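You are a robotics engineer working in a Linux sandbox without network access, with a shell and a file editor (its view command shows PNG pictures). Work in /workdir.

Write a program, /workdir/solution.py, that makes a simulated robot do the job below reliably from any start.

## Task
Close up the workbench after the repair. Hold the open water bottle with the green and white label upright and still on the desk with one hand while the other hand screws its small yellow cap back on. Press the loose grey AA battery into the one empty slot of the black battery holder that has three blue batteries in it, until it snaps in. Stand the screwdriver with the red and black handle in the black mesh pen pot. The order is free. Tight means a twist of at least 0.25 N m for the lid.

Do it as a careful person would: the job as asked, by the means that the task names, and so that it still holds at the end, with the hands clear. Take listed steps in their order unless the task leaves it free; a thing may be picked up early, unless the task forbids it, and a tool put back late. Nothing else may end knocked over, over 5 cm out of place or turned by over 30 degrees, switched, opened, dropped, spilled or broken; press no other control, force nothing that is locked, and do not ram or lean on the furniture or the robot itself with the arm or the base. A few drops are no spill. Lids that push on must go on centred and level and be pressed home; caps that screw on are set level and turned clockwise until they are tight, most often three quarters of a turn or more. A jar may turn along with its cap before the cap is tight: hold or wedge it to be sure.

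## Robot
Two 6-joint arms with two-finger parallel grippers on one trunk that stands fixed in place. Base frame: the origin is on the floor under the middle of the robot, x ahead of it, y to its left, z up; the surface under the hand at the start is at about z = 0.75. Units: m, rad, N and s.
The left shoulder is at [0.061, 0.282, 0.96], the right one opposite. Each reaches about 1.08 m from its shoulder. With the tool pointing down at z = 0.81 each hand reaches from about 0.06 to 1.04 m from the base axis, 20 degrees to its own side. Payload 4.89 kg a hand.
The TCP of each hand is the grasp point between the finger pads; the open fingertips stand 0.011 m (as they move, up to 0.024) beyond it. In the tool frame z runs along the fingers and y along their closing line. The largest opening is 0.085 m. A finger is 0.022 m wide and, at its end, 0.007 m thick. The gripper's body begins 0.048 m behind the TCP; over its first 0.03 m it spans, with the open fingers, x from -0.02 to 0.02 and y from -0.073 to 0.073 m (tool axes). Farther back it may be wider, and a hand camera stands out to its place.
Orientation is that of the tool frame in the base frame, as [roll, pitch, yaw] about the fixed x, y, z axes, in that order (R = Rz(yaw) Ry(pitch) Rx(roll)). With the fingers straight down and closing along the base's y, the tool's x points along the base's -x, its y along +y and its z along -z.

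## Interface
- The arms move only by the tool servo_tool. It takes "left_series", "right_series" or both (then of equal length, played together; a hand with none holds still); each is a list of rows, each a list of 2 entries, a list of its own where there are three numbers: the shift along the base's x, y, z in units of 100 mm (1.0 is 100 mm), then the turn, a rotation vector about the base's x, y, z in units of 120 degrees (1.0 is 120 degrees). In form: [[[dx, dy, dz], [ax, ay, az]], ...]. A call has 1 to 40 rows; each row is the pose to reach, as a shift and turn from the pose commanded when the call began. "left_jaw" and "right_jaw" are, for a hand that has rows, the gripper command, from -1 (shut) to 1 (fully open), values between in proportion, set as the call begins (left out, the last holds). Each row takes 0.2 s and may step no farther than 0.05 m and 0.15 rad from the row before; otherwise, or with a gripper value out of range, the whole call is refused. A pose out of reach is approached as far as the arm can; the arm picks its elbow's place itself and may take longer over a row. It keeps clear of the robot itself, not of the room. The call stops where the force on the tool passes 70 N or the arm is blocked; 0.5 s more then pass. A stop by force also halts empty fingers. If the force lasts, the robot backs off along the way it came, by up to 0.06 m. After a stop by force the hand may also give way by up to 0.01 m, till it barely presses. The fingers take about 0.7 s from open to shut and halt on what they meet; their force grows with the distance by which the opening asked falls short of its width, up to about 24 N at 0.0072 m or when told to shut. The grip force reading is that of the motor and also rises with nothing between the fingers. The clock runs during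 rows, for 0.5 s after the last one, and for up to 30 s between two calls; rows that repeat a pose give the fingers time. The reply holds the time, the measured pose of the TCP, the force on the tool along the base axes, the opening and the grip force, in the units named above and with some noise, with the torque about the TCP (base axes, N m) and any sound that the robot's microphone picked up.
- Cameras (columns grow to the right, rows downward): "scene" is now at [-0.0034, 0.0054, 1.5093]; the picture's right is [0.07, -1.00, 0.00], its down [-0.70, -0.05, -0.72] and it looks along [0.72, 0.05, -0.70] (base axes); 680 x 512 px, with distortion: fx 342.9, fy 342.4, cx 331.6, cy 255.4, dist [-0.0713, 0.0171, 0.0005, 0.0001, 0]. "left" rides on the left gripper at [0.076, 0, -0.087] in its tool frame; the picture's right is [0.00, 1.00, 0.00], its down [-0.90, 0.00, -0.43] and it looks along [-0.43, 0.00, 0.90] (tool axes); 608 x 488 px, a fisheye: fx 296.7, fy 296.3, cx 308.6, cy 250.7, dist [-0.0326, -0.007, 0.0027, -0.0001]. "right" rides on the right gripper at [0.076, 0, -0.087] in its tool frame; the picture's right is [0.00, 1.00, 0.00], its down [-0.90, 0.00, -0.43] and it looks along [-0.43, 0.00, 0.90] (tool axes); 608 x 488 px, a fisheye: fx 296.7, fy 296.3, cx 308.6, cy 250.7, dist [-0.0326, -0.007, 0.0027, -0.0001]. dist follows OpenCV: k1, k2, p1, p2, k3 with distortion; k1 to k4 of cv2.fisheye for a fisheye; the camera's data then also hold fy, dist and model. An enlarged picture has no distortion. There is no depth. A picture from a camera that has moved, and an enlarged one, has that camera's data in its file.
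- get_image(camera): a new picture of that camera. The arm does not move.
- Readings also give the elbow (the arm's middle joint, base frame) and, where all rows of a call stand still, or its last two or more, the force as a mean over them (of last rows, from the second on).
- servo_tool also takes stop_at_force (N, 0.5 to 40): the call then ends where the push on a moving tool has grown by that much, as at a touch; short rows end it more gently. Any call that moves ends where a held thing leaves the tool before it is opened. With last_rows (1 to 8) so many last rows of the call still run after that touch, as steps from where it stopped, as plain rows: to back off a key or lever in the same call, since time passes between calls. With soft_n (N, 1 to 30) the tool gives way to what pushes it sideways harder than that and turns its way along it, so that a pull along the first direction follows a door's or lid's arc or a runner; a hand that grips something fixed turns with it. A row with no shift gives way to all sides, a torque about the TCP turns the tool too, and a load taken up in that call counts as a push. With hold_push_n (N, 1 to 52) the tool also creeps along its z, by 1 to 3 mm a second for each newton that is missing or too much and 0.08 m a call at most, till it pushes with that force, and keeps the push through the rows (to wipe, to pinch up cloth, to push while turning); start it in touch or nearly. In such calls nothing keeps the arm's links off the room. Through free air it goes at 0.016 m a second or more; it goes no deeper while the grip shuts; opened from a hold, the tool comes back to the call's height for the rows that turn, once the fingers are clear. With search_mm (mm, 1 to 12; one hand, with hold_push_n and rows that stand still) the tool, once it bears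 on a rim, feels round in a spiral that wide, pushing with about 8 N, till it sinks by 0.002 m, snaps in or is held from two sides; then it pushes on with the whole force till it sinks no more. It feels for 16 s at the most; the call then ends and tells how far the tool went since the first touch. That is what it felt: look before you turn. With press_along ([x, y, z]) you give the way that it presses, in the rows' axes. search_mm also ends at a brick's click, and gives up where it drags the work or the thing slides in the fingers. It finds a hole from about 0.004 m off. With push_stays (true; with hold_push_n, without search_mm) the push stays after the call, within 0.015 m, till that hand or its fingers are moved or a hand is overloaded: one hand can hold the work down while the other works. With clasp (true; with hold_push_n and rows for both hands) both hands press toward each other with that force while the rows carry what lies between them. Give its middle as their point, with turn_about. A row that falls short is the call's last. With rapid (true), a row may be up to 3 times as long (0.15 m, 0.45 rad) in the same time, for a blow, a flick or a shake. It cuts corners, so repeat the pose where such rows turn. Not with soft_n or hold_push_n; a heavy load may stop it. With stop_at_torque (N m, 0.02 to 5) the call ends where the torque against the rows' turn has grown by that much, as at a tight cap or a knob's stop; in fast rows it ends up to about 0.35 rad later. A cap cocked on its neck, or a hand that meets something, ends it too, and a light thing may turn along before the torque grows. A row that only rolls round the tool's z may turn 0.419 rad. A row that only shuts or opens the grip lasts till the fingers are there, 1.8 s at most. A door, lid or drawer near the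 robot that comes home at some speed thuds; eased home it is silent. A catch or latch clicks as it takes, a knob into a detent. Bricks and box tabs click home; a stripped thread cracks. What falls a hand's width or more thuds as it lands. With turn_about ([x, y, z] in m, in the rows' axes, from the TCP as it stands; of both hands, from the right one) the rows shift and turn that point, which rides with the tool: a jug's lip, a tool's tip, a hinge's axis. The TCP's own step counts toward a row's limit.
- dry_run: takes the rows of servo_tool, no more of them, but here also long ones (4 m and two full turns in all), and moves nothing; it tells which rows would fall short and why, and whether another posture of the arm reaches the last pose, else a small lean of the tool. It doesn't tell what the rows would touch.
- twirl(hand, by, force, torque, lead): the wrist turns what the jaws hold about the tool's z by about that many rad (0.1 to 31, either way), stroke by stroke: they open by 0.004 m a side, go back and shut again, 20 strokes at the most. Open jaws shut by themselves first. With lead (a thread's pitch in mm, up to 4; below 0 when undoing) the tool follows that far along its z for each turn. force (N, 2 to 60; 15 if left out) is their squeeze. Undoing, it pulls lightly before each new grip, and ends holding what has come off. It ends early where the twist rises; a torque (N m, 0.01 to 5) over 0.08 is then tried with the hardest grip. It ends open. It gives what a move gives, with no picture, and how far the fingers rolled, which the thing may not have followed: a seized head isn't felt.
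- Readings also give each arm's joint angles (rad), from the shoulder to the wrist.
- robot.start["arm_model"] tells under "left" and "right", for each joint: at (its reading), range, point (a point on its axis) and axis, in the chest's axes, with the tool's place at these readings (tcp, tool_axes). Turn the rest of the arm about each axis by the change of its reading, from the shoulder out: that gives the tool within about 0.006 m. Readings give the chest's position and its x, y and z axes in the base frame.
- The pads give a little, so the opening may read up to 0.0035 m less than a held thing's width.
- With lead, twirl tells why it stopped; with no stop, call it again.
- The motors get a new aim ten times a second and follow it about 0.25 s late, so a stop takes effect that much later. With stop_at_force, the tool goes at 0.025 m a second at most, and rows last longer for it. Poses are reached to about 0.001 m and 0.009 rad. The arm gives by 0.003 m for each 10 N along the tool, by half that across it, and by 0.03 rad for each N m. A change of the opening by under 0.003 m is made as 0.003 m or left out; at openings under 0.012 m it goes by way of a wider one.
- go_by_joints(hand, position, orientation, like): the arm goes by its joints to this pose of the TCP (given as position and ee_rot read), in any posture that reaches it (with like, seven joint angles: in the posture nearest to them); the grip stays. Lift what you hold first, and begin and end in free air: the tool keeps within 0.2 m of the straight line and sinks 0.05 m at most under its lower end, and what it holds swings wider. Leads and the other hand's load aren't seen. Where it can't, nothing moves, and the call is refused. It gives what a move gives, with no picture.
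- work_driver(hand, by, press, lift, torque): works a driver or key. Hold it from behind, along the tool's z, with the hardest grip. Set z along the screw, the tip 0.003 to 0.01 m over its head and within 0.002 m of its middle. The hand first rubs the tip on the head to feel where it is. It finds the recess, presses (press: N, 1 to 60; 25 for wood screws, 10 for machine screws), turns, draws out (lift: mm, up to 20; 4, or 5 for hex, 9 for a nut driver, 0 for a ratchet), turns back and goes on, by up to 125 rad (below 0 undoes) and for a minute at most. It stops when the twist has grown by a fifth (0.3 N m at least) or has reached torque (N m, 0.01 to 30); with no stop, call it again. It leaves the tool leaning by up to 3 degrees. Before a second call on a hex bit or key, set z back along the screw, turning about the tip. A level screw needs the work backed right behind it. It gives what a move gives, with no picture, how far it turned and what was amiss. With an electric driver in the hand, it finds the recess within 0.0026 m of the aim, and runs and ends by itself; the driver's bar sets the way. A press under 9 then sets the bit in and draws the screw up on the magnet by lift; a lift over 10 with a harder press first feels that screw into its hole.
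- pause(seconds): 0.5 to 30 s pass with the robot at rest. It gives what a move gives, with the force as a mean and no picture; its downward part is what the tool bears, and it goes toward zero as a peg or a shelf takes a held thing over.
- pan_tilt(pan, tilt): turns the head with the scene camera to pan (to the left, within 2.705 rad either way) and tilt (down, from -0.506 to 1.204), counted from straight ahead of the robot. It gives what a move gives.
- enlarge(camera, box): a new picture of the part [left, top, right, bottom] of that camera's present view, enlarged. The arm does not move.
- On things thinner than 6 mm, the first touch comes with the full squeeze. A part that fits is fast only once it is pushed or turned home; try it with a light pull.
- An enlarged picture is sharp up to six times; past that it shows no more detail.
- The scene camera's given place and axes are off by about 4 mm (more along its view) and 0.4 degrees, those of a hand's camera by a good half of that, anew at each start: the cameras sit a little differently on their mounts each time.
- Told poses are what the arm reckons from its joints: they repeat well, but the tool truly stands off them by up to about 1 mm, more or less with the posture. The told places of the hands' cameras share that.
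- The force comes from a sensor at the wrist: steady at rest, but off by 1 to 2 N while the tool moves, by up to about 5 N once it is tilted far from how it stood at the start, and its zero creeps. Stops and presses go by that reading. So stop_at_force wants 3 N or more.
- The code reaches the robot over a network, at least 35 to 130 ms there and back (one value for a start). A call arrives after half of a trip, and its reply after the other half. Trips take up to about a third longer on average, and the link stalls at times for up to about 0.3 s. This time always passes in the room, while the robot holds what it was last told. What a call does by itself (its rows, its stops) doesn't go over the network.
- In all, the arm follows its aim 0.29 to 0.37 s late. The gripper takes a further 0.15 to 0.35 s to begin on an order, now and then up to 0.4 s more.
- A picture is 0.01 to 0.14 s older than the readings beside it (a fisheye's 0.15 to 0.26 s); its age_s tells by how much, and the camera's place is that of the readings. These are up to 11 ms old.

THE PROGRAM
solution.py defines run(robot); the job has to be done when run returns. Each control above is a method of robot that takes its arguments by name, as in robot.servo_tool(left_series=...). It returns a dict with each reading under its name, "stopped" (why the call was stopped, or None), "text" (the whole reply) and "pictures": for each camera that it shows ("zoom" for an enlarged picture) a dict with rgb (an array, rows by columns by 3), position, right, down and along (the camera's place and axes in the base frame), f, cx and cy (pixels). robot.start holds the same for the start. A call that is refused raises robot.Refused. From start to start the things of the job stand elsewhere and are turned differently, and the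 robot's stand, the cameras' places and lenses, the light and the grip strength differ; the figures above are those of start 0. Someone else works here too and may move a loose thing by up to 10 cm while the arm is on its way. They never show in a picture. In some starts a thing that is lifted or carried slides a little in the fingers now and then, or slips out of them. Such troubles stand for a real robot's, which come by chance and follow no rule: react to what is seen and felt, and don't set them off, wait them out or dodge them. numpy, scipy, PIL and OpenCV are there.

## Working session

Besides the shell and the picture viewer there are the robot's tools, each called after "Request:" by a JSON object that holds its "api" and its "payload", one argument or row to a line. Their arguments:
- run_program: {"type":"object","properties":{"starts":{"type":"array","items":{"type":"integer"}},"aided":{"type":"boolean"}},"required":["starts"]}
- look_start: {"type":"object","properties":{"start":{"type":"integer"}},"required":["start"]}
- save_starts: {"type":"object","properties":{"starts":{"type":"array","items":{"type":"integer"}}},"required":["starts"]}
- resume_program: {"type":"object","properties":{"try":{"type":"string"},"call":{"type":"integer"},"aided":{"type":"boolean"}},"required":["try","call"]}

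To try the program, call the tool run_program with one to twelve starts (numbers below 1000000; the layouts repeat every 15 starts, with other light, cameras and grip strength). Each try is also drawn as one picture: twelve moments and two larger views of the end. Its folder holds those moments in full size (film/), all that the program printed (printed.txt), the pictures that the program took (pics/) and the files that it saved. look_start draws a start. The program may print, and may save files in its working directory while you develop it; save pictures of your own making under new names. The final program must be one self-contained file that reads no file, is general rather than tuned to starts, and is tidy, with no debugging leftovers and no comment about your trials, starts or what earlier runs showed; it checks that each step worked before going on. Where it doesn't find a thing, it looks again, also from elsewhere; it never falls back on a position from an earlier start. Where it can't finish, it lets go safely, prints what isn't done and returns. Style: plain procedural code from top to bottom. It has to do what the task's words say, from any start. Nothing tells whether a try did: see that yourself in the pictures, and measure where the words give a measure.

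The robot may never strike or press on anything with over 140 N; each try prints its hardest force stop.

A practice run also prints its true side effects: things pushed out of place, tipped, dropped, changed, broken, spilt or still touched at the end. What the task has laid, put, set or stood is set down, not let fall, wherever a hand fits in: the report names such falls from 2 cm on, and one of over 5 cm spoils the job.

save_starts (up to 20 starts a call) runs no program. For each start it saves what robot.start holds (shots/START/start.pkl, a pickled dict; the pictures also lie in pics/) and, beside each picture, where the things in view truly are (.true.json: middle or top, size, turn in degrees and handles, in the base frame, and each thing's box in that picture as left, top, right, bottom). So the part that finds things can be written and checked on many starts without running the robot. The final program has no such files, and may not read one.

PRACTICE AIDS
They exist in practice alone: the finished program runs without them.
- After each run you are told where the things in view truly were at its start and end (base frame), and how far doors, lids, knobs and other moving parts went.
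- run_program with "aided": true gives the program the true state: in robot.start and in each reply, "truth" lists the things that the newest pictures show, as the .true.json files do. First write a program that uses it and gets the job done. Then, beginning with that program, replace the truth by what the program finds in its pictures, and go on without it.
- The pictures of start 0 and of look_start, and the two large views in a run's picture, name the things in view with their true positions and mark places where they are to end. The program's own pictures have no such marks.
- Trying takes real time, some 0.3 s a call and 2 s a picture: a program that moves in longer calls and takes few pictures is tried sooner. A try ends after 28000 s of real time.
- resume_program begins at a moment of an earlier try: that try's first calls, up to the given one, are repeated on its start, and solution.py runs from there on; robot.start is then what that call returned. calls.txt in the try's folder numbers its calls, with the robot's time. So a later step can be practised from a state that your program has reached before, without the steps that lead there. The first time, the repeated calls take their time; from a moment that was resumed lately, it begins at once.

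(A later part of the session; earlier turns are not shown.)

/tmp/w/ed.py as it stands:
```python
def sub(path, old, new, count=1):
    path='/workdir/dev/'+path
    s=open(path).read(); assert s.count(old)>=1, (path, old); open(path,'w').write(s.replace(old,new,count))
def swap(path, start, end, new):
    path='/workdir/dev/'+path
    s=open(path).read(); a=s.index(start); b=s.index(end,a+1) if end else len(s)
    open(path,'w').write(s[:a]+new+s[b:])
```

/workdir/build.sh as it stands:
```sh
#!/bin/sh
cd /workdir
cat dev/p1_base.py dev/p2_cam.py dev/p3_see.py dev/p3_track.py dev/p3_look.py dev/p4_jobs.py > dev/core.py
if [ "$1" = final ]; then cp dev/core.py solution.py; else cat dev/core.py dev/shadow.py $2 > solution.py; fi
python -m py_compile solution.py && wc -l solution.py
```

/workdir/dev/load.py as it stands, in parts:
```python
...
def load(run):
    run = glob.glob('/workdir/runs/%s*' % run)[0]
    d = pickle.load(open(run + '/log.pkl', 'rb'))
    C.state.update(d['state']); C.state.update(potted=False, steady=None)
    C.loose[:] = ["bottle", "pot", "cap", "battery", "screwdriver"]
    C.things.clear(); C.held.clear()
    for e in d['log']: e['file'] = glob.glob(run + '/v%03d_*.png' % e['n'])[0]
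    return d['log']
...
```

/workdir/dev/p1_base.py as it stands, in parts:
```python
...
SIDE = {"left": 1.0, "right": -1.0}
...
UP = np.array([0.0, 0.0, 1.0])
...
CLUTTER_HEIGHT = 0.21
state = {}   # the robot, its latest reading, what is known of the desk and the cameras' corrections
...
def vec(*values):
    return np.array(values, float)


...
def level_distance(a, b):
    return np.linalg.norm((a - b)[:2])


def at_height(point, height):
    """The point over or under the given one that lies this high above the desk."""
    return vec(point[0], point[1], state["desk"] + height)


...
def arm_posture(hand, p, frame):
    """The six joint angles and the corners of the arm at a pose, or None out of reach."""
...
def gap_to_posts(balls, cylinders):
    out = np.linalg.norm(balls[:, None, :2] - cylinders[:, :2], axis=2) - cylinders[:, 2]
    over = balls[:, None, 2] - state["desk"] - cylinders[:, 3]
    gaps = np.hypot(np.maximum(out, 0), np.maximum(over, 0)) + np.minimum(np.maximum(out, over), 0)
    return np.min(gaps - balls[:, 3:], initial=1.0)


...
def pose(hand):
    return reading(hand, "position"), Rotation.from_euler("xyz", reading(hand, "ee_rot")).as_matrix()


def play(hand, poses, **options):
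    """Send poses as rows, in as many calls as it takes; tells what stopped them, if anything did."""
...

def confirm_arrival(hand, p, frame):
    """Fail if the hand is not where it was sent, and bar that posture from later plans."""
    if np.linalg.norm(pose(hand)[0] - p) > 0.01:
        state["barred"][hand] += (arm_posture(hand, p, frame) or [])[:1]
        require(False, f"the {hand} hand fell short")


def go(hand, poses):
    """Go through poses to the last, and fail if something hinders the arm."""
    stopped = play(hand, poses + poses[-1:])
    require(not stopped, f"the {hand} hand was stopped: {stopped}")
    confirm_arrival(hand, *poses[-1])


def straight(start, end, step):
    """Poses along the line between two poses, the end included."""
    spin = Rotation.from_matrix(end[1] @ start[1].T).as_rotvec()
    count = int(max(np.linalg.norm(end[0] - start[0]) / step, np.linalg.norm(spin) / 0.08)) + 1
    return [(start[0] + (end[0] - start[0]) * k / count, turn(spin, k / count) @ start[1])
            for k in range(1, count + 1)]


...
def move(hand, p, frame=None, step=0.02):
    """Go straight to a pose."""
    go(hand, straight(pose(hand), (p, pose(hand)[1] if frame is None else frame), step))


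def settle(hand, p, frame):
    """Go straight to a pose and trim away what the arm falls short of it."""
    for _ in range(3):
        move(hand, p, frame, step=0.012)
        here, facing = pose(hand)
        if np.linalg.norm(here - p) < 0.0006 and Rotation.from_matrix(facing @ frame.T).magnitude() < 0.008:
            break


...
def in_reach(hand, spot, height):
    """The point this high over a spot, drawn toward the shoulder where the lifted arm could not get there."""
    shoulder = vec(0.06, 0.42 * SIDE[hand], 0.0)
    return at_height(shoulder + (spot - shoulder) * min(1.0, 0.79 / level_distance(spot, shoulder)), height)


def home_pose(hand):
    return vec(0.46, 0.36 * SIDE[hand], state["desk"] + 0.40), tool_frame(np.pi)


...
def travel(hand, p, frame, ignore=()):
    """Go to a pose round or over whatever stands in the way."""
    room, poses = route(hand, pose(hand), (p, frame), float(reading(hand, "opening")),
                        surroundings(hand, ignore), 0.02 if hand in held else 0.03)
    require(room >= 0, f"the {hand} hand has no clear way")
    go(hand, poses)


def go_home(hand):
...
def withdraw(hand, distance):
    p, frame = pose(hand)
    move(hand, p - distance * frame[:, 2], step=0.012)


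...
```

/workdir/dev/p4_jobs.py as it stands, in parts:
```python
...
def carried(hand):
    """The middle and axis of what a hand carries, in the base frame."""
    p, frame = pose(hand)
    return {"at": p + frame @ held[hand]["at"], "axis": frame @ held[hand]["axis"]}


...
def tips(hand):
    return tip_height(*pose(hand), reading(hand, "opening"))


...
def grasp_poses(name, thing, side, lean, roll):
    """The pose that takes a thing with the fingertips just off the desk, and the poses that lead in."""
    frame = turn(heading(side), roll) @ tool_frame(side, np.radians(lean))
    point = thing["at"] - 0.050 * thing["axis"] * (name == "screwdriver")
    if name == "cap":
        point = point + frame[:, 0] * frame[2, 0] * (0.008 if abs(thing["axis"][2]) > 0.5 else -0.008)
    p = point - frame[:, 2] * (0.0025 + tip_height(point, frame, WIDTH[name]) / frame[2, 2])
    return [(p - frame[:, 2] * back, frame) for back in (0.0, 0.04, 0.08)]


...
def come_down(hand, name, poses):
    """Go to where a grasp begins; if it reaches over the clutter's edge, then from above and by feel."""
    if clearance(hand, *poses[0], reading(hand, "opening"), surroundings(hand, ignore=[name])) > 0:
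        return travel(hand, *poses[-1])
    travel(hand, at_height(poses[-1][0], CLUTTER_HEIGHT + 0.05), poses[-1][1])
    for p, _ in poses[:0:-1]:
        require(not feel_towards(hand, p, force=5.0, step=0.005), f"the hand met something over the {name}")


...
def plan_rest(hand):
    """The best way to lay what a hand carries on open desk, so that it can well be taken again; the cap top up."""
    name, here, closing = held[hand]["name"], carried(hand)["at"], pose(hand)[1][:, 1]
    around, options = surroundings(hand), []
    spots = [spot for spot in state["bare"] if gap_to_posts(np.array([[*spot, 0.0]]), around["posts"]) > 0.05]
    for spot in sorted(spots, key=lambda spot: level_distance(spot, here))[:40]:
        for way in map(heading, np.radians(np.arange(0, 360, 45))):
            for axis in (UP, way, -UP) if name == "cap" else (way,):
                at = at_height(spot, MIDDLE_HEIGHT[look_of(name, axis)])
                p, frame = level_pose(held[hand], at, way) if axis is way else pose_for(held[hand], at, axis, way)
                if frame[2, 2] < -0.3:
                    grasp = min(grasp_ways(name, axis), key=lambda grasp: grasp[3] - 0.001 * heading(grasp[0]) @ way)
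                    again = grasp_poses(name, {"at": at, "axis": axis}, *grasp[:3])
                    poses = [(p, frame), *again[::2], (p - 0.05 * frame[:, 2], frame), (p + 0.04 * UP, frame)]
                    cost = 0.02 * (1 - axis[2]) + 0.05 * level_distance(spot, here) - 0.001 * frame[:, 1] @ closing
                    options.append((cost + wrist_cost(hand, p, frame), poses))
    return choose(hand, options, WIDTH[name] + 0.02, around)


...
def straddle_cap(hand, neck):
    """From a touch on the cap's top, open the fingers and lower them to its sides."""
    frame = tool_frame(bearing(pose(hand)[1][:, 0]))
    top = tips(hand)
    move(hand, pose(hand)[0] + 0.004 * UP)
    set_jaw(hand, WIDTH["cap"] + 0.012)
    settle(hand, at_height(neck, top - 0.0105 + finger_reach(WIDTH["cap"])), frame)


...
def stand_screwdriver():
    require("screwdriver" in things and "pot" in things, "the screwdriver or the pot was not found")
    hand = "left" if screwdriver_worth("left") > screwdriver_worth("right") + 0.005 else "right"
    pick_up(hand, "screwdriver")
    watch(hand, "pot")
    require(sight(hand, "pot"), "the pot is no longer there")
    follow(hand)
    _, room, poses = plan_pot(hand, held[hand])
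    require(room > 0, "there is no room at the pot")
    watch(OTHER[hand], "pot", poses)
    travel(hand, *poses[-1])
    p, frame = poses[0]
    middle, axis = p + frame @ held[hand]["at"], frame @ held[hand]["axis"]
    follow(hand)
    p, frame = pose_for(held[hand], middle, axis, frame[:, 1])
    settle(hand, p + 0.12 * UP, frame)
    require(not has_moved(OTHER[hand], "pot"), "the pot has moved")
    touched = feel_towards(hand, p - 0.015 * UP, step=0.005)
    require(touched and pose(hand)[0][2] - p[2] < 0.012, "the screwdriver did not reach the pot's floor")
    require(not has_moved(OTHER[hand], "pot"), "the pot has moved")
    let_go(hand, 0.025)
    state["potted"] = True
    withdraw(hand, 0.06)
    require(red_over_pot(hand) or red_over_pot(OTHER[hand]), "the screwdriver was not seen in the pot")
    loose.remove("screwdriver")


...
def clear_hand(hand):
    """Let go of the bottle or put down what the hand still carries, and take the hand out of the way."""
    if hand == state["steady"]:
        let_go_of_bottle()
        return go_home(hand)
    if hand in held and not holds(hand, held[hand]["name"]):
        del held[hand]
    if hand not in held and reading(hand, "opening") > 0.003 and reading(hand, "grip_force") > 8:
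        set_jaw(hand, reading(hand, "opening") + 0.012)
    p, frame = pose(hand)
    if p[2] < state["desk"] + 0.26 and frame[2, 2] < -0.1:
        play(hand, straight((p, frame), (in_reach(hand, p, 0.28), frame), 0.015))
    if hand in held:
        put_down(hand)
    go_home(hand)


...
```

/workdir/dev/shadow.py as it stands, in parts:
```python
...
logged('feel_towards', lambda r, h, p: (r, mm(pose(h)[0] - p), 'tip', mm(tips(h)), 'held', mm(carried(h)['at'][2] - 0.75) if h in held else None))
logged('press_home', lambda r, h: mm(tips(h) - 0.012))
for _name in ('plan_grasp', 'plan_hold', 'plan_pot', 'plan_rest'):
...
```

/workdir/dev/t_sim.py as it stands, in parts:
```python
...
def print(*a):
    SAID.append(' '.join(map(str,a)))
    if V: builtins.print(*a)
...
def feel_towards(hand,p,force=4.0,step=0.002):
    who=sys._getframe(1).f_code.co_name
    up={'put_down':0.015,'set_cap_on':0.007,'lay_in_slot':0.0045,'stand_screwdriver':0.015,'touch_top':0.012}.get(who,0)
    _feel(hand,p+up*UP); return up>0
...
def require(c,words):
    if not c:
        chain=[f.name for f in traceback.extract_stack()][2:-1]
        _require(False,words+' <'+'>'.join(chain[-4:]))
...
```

```bash
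cd /workdir; cat > /tmp/w/e2.py <<'EOF'
import sys; sys.path.insert(0, '/tmp/w')
from ed import *
swap('p1_base.py', 'def confirm_arrival(', 'def straight(', '''def go(hand, poses):
    """Go through poses to the last, and fail if something stops the arm."""
    stopped = play(hand, poses + poses[-1:])
    require(not stopped, f"the {hand} hand was stopped: {stopped}")


def confirm_arrival(hand, p, frame):
    """Fail if the hand is not where it was sent, and bar that posture from later plans."""
    if np.linalg.norm(pose(hand)[0] - p) > 0.007:
        state["barred"][hand] += (arm_posture(hand, p, frame) or [])[:1]
        require(False, f"the {hand} hand fell short")


''')
sub('p1_base.py', '''        move(hand, p, frame, step=0.012)
        here''', '''        move(hand, p, frame, step=0.012)
        confirm_arrival(hand, p, frame)
        here''')
sub('p1_base.py', '''    require(room >= 0, f"the {hand} hand has no clear way")
    go(hand, poses)
''', '''    require(room >= 0, f"the {hand} hand has no clear way")
    go(hand, poses)
    confirm_arrival(hand, p, frame)
''')
sub('p4_jobs.py', '''        play(hand, straight((p, frame), (in_reach(hand, p, 0.28), frame), 0.015))''', '''        move(hand, in_reach(hand, p, 0.28), step=0.015)''')
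sub('p4_jobs.py', '''            top = tips(hand)
    withdraw(hand, 0.012)''', '''            top = tips(hand)
    withdraw(hand, 0.03)''')
sub('p4_jobs.py', '''    spots = [spot for spot in state["bare"] if gap_to_posts(np.array([[*spot, 0.0]]), around["posts"]) > 0.05]
    for spot in sorted(spots, key=lambda spot: level_distance(spot, here))[:40]:
''', '''    spots = [spot for spot in state["bare"] if gap_to_posts(np.array([[*spot, 0.0]]), around["posts"]) > 0.05]
    for spot in spots:
''')
EOF
python /tmp/w/e2.py; sed -i "s/mm(tips(h) - 0.012))/mm(tips(h) - 0.03))/" dev/shadow.py; ./build.sh; for s in 186 219; do python dev/t_sim.py $s $((s+1)) vv 2>&1 | cut -c1-200 | grep -v -E "watch|look_down" | head -24; done
```

```text
1593 solution.py
EVENT slip cap [ 0.498 -0.082] [-0. -0. -1.]
Could not yet cap the bottle: the cap slipped out <cap_bottle>set_cap_on>follow.
  choose plan_grasp left 42 ['clutter 0.023', 'clutter 0.023', 'clutter 0.023'] [0.42 0.18 0.78] [ 0.  0. -1.]
  choose plan_grasp left 50 ['clutter 0.001', 'clutter 0.003', 'clutter 0.003'] [ 0.38 -0.18  0.78] [-0.42 -0.07 -0.91]
  choose plan_pot left 10 ['deskA -0.154', 'deskA -0.094', 'deskA -0.180', 'stand -0.056'] [ 0.33 -0.27  0.86] [ 0.78 -0.15  0.61]
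  choose plan_grasp right 50 ['clutter 0.001', 'clutter 0.003', 'clutter 0.003'] [ 0.38 -0.18  0.78] [-0.42 -0.07 -0.91]
  choose plan_pot right 10 ['deskG -0.090', 'deskG -0.030', 'deskG -0.121', 'clutter 0.014'] [ 0.38 -0.32  0.86] [-0.    0.79  0.61]
  choose plan_grasp right 50 ['clutter 0.001', 'clutter 0.003', 'clutter 0.003'] [ 0.38 -0.18  0.78] [-0.42 -0.07 -0.91]
  choose plan_pot right 10 ['deskG -0.090', 'deskG -0.030', 'deskG -0.121', 'clutter 0.014'] [ 0.38 -0.32  0.86] [-0.    0.79  0.61]
Could not yet stand the screwdriver in the pot: there is no room at the pot <stand_screwdriver.
  laid screwdriver [ 0.39 -0.47  0.76] [0. 1. 0.]
  choose plan_grasp right 90 ['fingerFore 0.019', 'stand 0.017', 'fingerFore 0.019'] [ 0.34 -0.13  0.77] [ 0.72 -0.26 -0.64]
  choose plan_rest right 1264 ['selfUp 0.012', 'posts 0.025', 'stand 0.044', 'posts 0.013', 'posts 0.014'] [ 0.3  -0.42  0.78] [-0.   -0.64 -0.77]
  laid cap [ 0.3  -0.44  0.77] [-0. -1.  0.]
  choose plan_grasp right 10 ['posts 0.025', 'posts 0.043', 'stand 0.044'] [ 0.3  -0.46  0.77] [ 0.    0.77 -0.64]
  choose plan_rest right 1264 ['deskG 0.025', 'joint 0.034', 'joint 0.059', 'joint 0.037', 'joint 0.042'] [ 0.33 -0.58  0.78] [ 0.    0.64 -0.77]
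  laid cap [ 0.33 -0.57  0.76] [0. 0. 1.]
  choose plan_grasp left 50 ['mast 0.025', 'mast 0.017', 'mast 0.010'] [ 0.38 -0.51  0.78] [ 0.18 -0.42 -0.89]
  choose plan_pot left 14 ['deskA -0.156', 'deskA -0.096', 'deskA -0.181', 'stand -0.058'] [ 0.33 -0.27  0.86] [ 0.78 -0.15  0.61]
186 L6 ok 5s EVENT slip cap [ 0.498 -0.082] [-0. -0. -1.] | C: the cap slipped out <cap_bottle>set_cap_on>follow. | S: there is no room at the pot <stand_screwdriver.
  choose plan_hold left 36 ['clutter -0.033', 'clutter -0.043', 'clutter -0.055', 'clutter -0.025'] [0.27 0.25 0.86] [-0.83  0.3  -0.47]
  choose plan_hold right 119 ['stand 0.031', 'stand 0.031', 'stand 0.029', 'clutter 0.053'] [0.27 0.25 0.86] [-0.16  0.92 -0.36]
EVENT slip cap [ 0.537 -0.012] [-0. -0. -1.]
  choose plan_hold right 119 ['stand 0.031', 'stand 0.031', 'stand 0.029', 'clutter 0.053'] [0.27 0.25 0.86] [-0.16  0.92 -0.36]
Could not yet cap the bottle: the cap slipped out <cap_bottle>set_cap_on>follow.
  choose plan_grasp left 42 ['posts 0.018', 'clutter 0.023', 'clutter 0.023'] [0.37 0.18 0.78] [ 0.    0.21 -0.98]
  laid battery [0.34 0.04 0.76] [ 0.7 -0.7  0. ]
  choose plan_grasp left 50 ['posts 0.026', 'posts 0.033', 'clutter 0.053'] [ 0.33 -0.13  0.78] [-0.17 -0.19 -0.97]
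  choose plan_pot left 144 ['clutter 0.013', 'mast 0.009', 'mast 0.011', 'mast 0.005'] [ 0.35 -0.5   0.88] [ 0.28 -0.85 -0.44]
  choose plan_grasp right 50 ['posts 0.026', 'posts 0.033', 'clutter 0.053'] [ 0.33 -0.13  0.78] [-0.17 -0.19 -0.97]
  choose plan_grasp right 50 ['posts 0.026', 'posts 0.033', 'clutter 0.053'] [ 0.33 -0.13  0.78] [-0.17 -0.19 -0.97]
  choose plan_hold left 36 ['clutter -0.033', 'clutter -0.043', 'clutter -0.055', 'clutter -0.025'] [0.27 0.25 0.86] [-0.83  0.3  -0.47]
  choose plan_hold right 119 ['stand 0.031', 'stand 0.031', 'stand 0.029', 'clutter 0.053'] [0.27 0.25 0.86] [-0.16  0.92 -0.36]
  choose plan_grasp left 90 ['mast 0.019', 'mast 0.010', 'mast 0.002'] [ 0.33 -0.07  0.77] [ 0.13  0.75 -0.64]
  choose plan_rest left 1872 ['clutter 0.017', 'clutter 0.016', 'posts 0.024', 'clutter 0.026', 'clutter 0.026'] [ 0.37 -0.22  0.78] [ 0.    0.64 -0.77]
  laid cap [ 0.37 -0.2   0.77] [0. 1. 0.]
  route left [ 0.37 -0.25  0.82] [-0.    0.64 -0.77] clutter 0.026 -> [ 0.37 -0.2   1.11] [-0. -0. -1.] other 0.043 other [ 0.46 -0.36  1.15]
   joints [1.06 1.22 0.47 1.06 1.89 2.74] [0.92 0.45 1.1  1.55 1.57 2.31]
   worst 11 94 [ 0.38 -0.15  0.95] other -0.002
OUT OF REACH
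  route left [ 0.37 -0.25  1.03] [-0.    0.64 -0.77] unreach -> [0.46 0.36 1.15] [-0.  0. -1.] camFore 0.098 other [ 0.46 -0.36  1.15]
   joints [-0.19 -0.26  1.78  1.52  1.57 -0.19]
While clearing the hands: the left hand has no clear way <clear_hands>clear_hand>go_home>travel.
  route left [ 0.37 -0.25  1.03] [-0.    0.64 -0.77] unreach -> [0.46 0.36 1.15] [-0.  0. -1.] camFore 0.098 other [ 0.46 -0.36  1.15]
```

```bash
cd /workdir; cat > /tmp/w/e3.py <<'EOF'
import sys; sys.path.insert(0, '/tmp/w')
from ed import *
sub('p4_jobs.py', '''    """The pose that takes a thing with the fingertips just off the desk, and the poses that lead in."""''', '''    """The pose that takes a thing with the fingertips just off the desk, two that lead in, and one well above."""''')
sub('p4_jobs.py', '''    return [(p - frame[:, 2] * back, frame) for back in (0.0, 0.04, 0.08)]
''', '''    return [(p - frame[:, 2] * back + UP * up, frame) for back, up in ((0, 0), (0.04, 0), (0.08, 0), (0.04, 0.14))]
''')
sub('p4_jobs.py', '''        return travel(hand, *poses[-1])
    travel(hand, at_height(poses[-1][0], CLUTTER_HEIGHT + 0.05), poses[-1][1])
    for p, _ in poses[:0:-1]:''', '''        return travel(hand, *poses[2])
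    travel(hand, at_height(poses[2][0], CLUTTER_HEIGHT + 0.05), poses[2][1])
    for p, _ in (poses[2], poses[1]):''')
sub('p4_jobs.py', '''                    poses = [(p, frame), *again[::2], (p - 0.05 * frame[:, 2], frame), (p + 0.04 * UP, frame)]''',
'''                    poses = [(p, frame), *again, (p - 0.05 * frame[:, 2], frame), (p + 0.17 * UP, frame)]''')
sub('p4_jobs.py', '''    travel(hand, *poses[-1])
    touched = feel_towards(hand, poses[0][0] - 0.015 * UP)
    laid = carried(hand)
    if not touched or pose(hand)[0][2] - poses[0][0][2] > 0.012:''', '''    p, frame = poses[0]
    travel(hand, p + 0.04 * UP, frame)
    touched = feel_towards(hand, p - 0.015 * UP)
    laid = carried(hand)
    if not touched or pose(hand)[0][2] - p[2] > 0.012:''')
EOF
python /tmp/w/e3.py; ./build.sh; cat > /tmp/w/simall.sh <<'EOF'
#!/bin/sh
cd /workdir
a=${1:-0}; b=${2:-420}; m=$(( (a + b) / 2 ))
python dev/t_sim.py $a $m > /tmp/w/s1 2>&1 &
python dev/t_sim.py $m $b > /tmp/w/s2 2>&1
wait
cat /tmp/w/s1 /tmp/w/s2 | grep -c ' ok '; cat /tmp/w/s1 /tmp/w/s2 | grep FAIL | cut -c1-420; cat /tmp/w/s1 /tmp/w/s2 | grep -o '\([CBS]\|hands\): [^<]*' | sort | uniq -c | sort -rn
EOF
chmod +x /tmp/w/simall.sh; /tmp/w/simall.sh 0 420
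```

```text
1594 solution.py
415
60 L0 FAIL 3s EVENT slip cap [ 0.613 -0.014] [-0. -0. -1.] | C: the cap slipped out <cap_bottle>set_cap_on>follow. | C: there is no room to take the cap <cap_bottle>take_cap>pick_up. | Not done: C.
69 L9 FAIL 4s EVENT slip cap [ 0.509 -0.01 ] [-0. -0. -1.] | C: the cap slipped out <cap_bottle>set_cap_on>follow. | C: the left hand has no clear way <pick_up>overlook>look_down>travel. | OUT OF REACH | While clearing the hands: the left hand has no clear way <clear_hands>clear_hand>go_home>travel. | C: the left hand has no clear way <strip_tour>tour>look_down>travel. | Not done: C.
219 L9 FAIL 4s EVENT slip cap [ 0.537 -0.012] [-0. -0. -1.] | C: the cap slipped out <cap_bottle>set_cap_on>follow. | C: the left hand has no clear way <pick_up>overlook>look_down>travel. | OUT OF REACH | While clearing the hands: the left hand has no clear way <clear_hands>clear_hand>go_home>travel. | C: the left hand has no clear way <strip_tour>tour>look_down>travel. | Not done: C.
275 L5 FAIL 4s EVENT slip cap [0.613 0.018] [1.  0.2 0. ] | C: the cap slipped out <cap_bottle>set_cap_on>follow. | C: there is no room to take the cap <cap_bottle>take_cap>pick_up. | Not done: C.
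339 L9 FAIL 4s EVENT slip cap [ 0.524 -0.028] [-0. -0. -1.] | C: the cap slipped out <cap_bottle>set_cap_on>follow. | C: the left hand has no clear way <pick_up>overlook>look_down>travel. | OUT OF REACH | While clearing the hands: the left hand has no clear way <clear_hands>clear_hand>go_home>travel. | C: the left hand has no clear way <strip_tour>tour>look_down>travel. | Not done: C.
     69 S: the screwdriver slipped out 
     65 B: the battery slipped out 
     60 C: the cap slipped out 
      6 C: the left hand has no clear way 
      3 hands: the left hand has no clear way 
      2 S: there is no room at the pot 
      2 C: there is no room to take the cap 
      1 B: the battery is no longer there 
```

```bash
cd /workdir; python dev/t_sim.py 69 70 v 2>&1 | cut -c1-200 | grep -v -E "watch|look_down " | head -14
```

```text
  choose plan_hold left 36 ['clutter -0.033', 'clutter -0.043', 'clutter -0.055', 'clutter -0.025'] [0.27 0.25 0.86] [-0.83  0.3  -0.47]
EVENT slip cap [ 0.509 -0.01 ] [-0. -0. -1.]
Could not yet cap the bottle: the cap slipped out <cap_bottle>set_cap_on>follow.
  laid battery [0.34 0.04 0.76] [ 0.7 -0.7  0. ]
  choose plan_pot left 144 ['clutter 0.013', 'mast 0.009', 'mast 0.011', 'mast 0.005'] [ 0.35 -0.5   0.88] [ 0.28 -0.85 -0.44]
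  choose plan_hold left 36 ['clutter -0.033', 'clutter -0.043', 'clutter -0.055', 'clutter -0.025'] [0.27 0.25 0.86] [-0.83  0.3  -0.47]
  choose plan_grasp left 90 ['clutter 0.005', 'clutter 0.027', 'mast 0.030', 'mast 0.029'] [ 0.31 -0.07  0.77] [-0.13  0.75 -0.64]
  laid cap [ 0.37 -0.2   0.77] [0. 1. 0.]
  route left [ 0.37 -0.25  0.82] [-0.    0.64 -0.77] clutter 0.026 -> [ 0.37 -0.2   1.11] [-0. -0. -1.] other 0.043 other [ 0.46 -0.36  1.15]
   joints [1.06 1.22 0.47 1.06 1.89 2.74] [0.92 0.45 1.1  1.55 1.57 2.31]
   worst 11 94 [ 0.38 -0.15  0.95] other -0.002
Could not yet cap the bottle: the left hand has no clear way <pick_up>overlook>look_down>travel.
OUT OF REACH
  route left [ 0.37 -0.25  1.03] [-0.    0.64 -0.77] unreach -> [0.46 0.36 1.15] [-0.  0. -1.] camFore 0.098 other [ 0.46 -0.36  1.15]
```

```bash
cd /workdir; cat > /tmp/w/e4.py <<'EOF'
import sys; sys.path.insert(0, '/tmp/w')
from ed import *
sub('p4_jobs.py', '''        move(hand, in_reach(hand, p, 0.28), step=0.015)''', '''        from_wrist = 0.242 * frame[:, 2] * vec(1, 1, 0)
        move(hand, in_reach(hand, p - from_wrist, 0.28) + from_wrist, step=0.015)''')
sub('p1_base.py', 'vec(0.46, 0.36 * SIDE[hand], state["desk"] + 0.40)', 'vec(0.44, 0.46 * SIDE[hand], state["desk"] + 0.40)')
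EOF
python /tmp/w/e4.py; ./build.sh; /tmp/w/simall.sh 0 420
```

```text
1595 solution.py
418
60 L0 FAIL 3s EVENT slip cap [ 0.613 -0.014] [-0. -0. -1.] | C: the cap slipped out <cap_bottle>set_cap_on>follow. | C: there is no room to take the cap <cap_bottle>take_cap>pick_up. | Not done: C.
275 L5 FAIL 4s EVENT slip cap [0.613 0.018] [1.  0.2 0. ] | C: the cap slipped out <cap_bottle>set_cap_on>follow. | C: there is no room to take the cap <cap_bottle>take_cap>pick_up. | Not done: C.
     69 S: the screwdriver slipped out 
     65 B: the battery slipped out 
     60 C: the cap slipped out 
      2 S: there is no room at the pot 
      2 C: there is no room to take the cap 
      1 B: the battery is no longer there 
```

```bash
cd /workdir; python - <<'EOF'
import json,glob
best={}
for f in glob.glob('shots/7/pics/*.true.json'):
    for t in json.load(open(f))['things']:
        if 'size' in t and 'centre' in t:
            best[t['name']]=(round(t['centre'][2]+t['size'][2]/2,3),t['centre'],t['size'])
for k,v in sorted(best.items(),key=lambda kv:-kv[1][0])[:8]: print(k,v)
EOF
./build.sh
```

```text
water bottle (0.963, [0.297, 0.179, 0.856], [0.064, 0.064, 0.213])
pen pot (0.848, [0.369, -0.453, 0.799], [0.08, 0.08, 0.098])
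ultrasonic sensor (0.77, [0.624, 0.355, 0.762], [0.079, 0.041, 0.016])
cross-head screwdriver (0.768, [0.28, -0.195, 0.759], [0.144, 0.022, 0.019])
hot glue stick (0.768, [0.574, 0.285, 0.763], [0.1, 0.011, 0.011])
opened glue stick pack (0.767, [0.575, 0.299, 0.76], [0.11, 0.19, 0.014])
spare holder's second slot (0.766, [0.722, 0.322, 0.76], [0.055, 0.013, 0.012])
1595 solution.py
```

View /workdir/runs/024_start69/film.png

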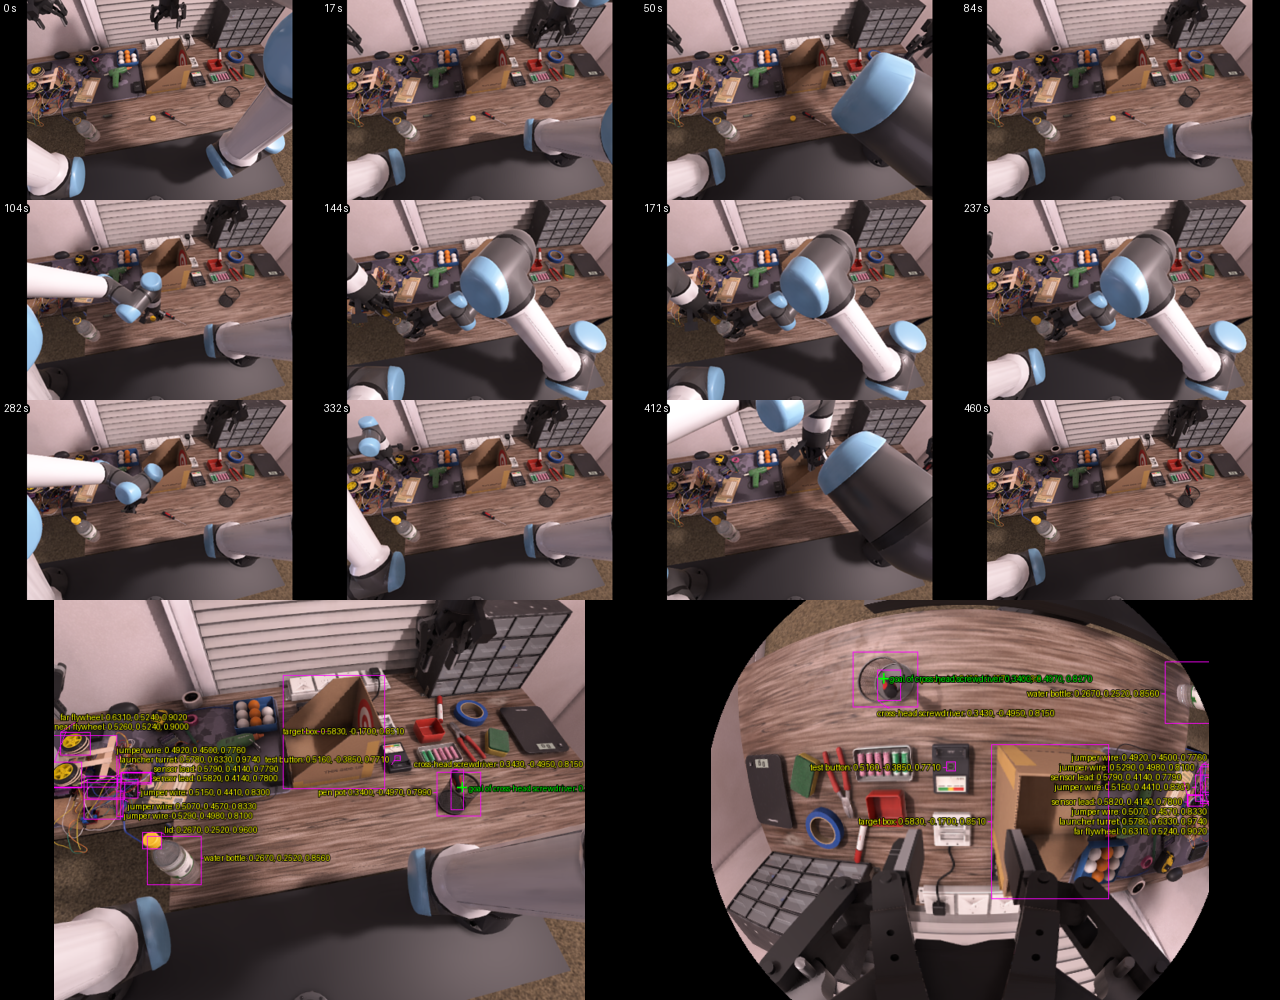

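```bash
cd /workdir; ls runs/024_start69/ runs/024_start69/film | head -60 | tr '\n' ' '; python - <<'EOF'
import cv2, glob, numpy as np
fs=[f'/workdir/shots/{s}/pics/000_scene.png' for s in (7,13,4,6)]
ims=[cv2.resize(cv2.imread(f)[:360,:300],None,fx=1.2,fy=1.2) for f in fs]
cv2.imwrite('/tmp/w/a.png',np.hstack(ims))
EOF
```

```text
runs/024_start69/: calls.txt dev.txt film film.png log.pkl pics printed.txt solution.py v000_look_down.png v001_look_down.png v002_look_down.png v003_look_down.png v004_look_down.png v005_look_down.png v006_look_down.png v007_look_down.png v008_look_down.png v009_look_down.png v010_look_down.png v011_shows_hollow.png v012_sight.png v013_sight.png v014_close_view.png v015_close_view.png v016_look_down.png v017_sight.png v018_sight.png v019_sight.png v020_sight.png v021_close_view.png v022_close_view.png v023_look_down.png v024_look_down.png v025_sight.png v026_sight.png v027_close_view.png v028_close_view.png v029_look_down.png v030_sight.png v031_sight.png v032_close_view.png v033_close_view.png v034_take_battery.png v035_look_down.png v036_close_view.png v037_sight.png v038_close_view.png v039_close_view.png v040_look_down.png v041_sight.png v042_sight.png v043_close_view.png v044_close_view.png v045_sight.png v046_close_view.png v047_close_view.png v048_sight.png v049_sight.png v050_red_over_pot.png 
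```

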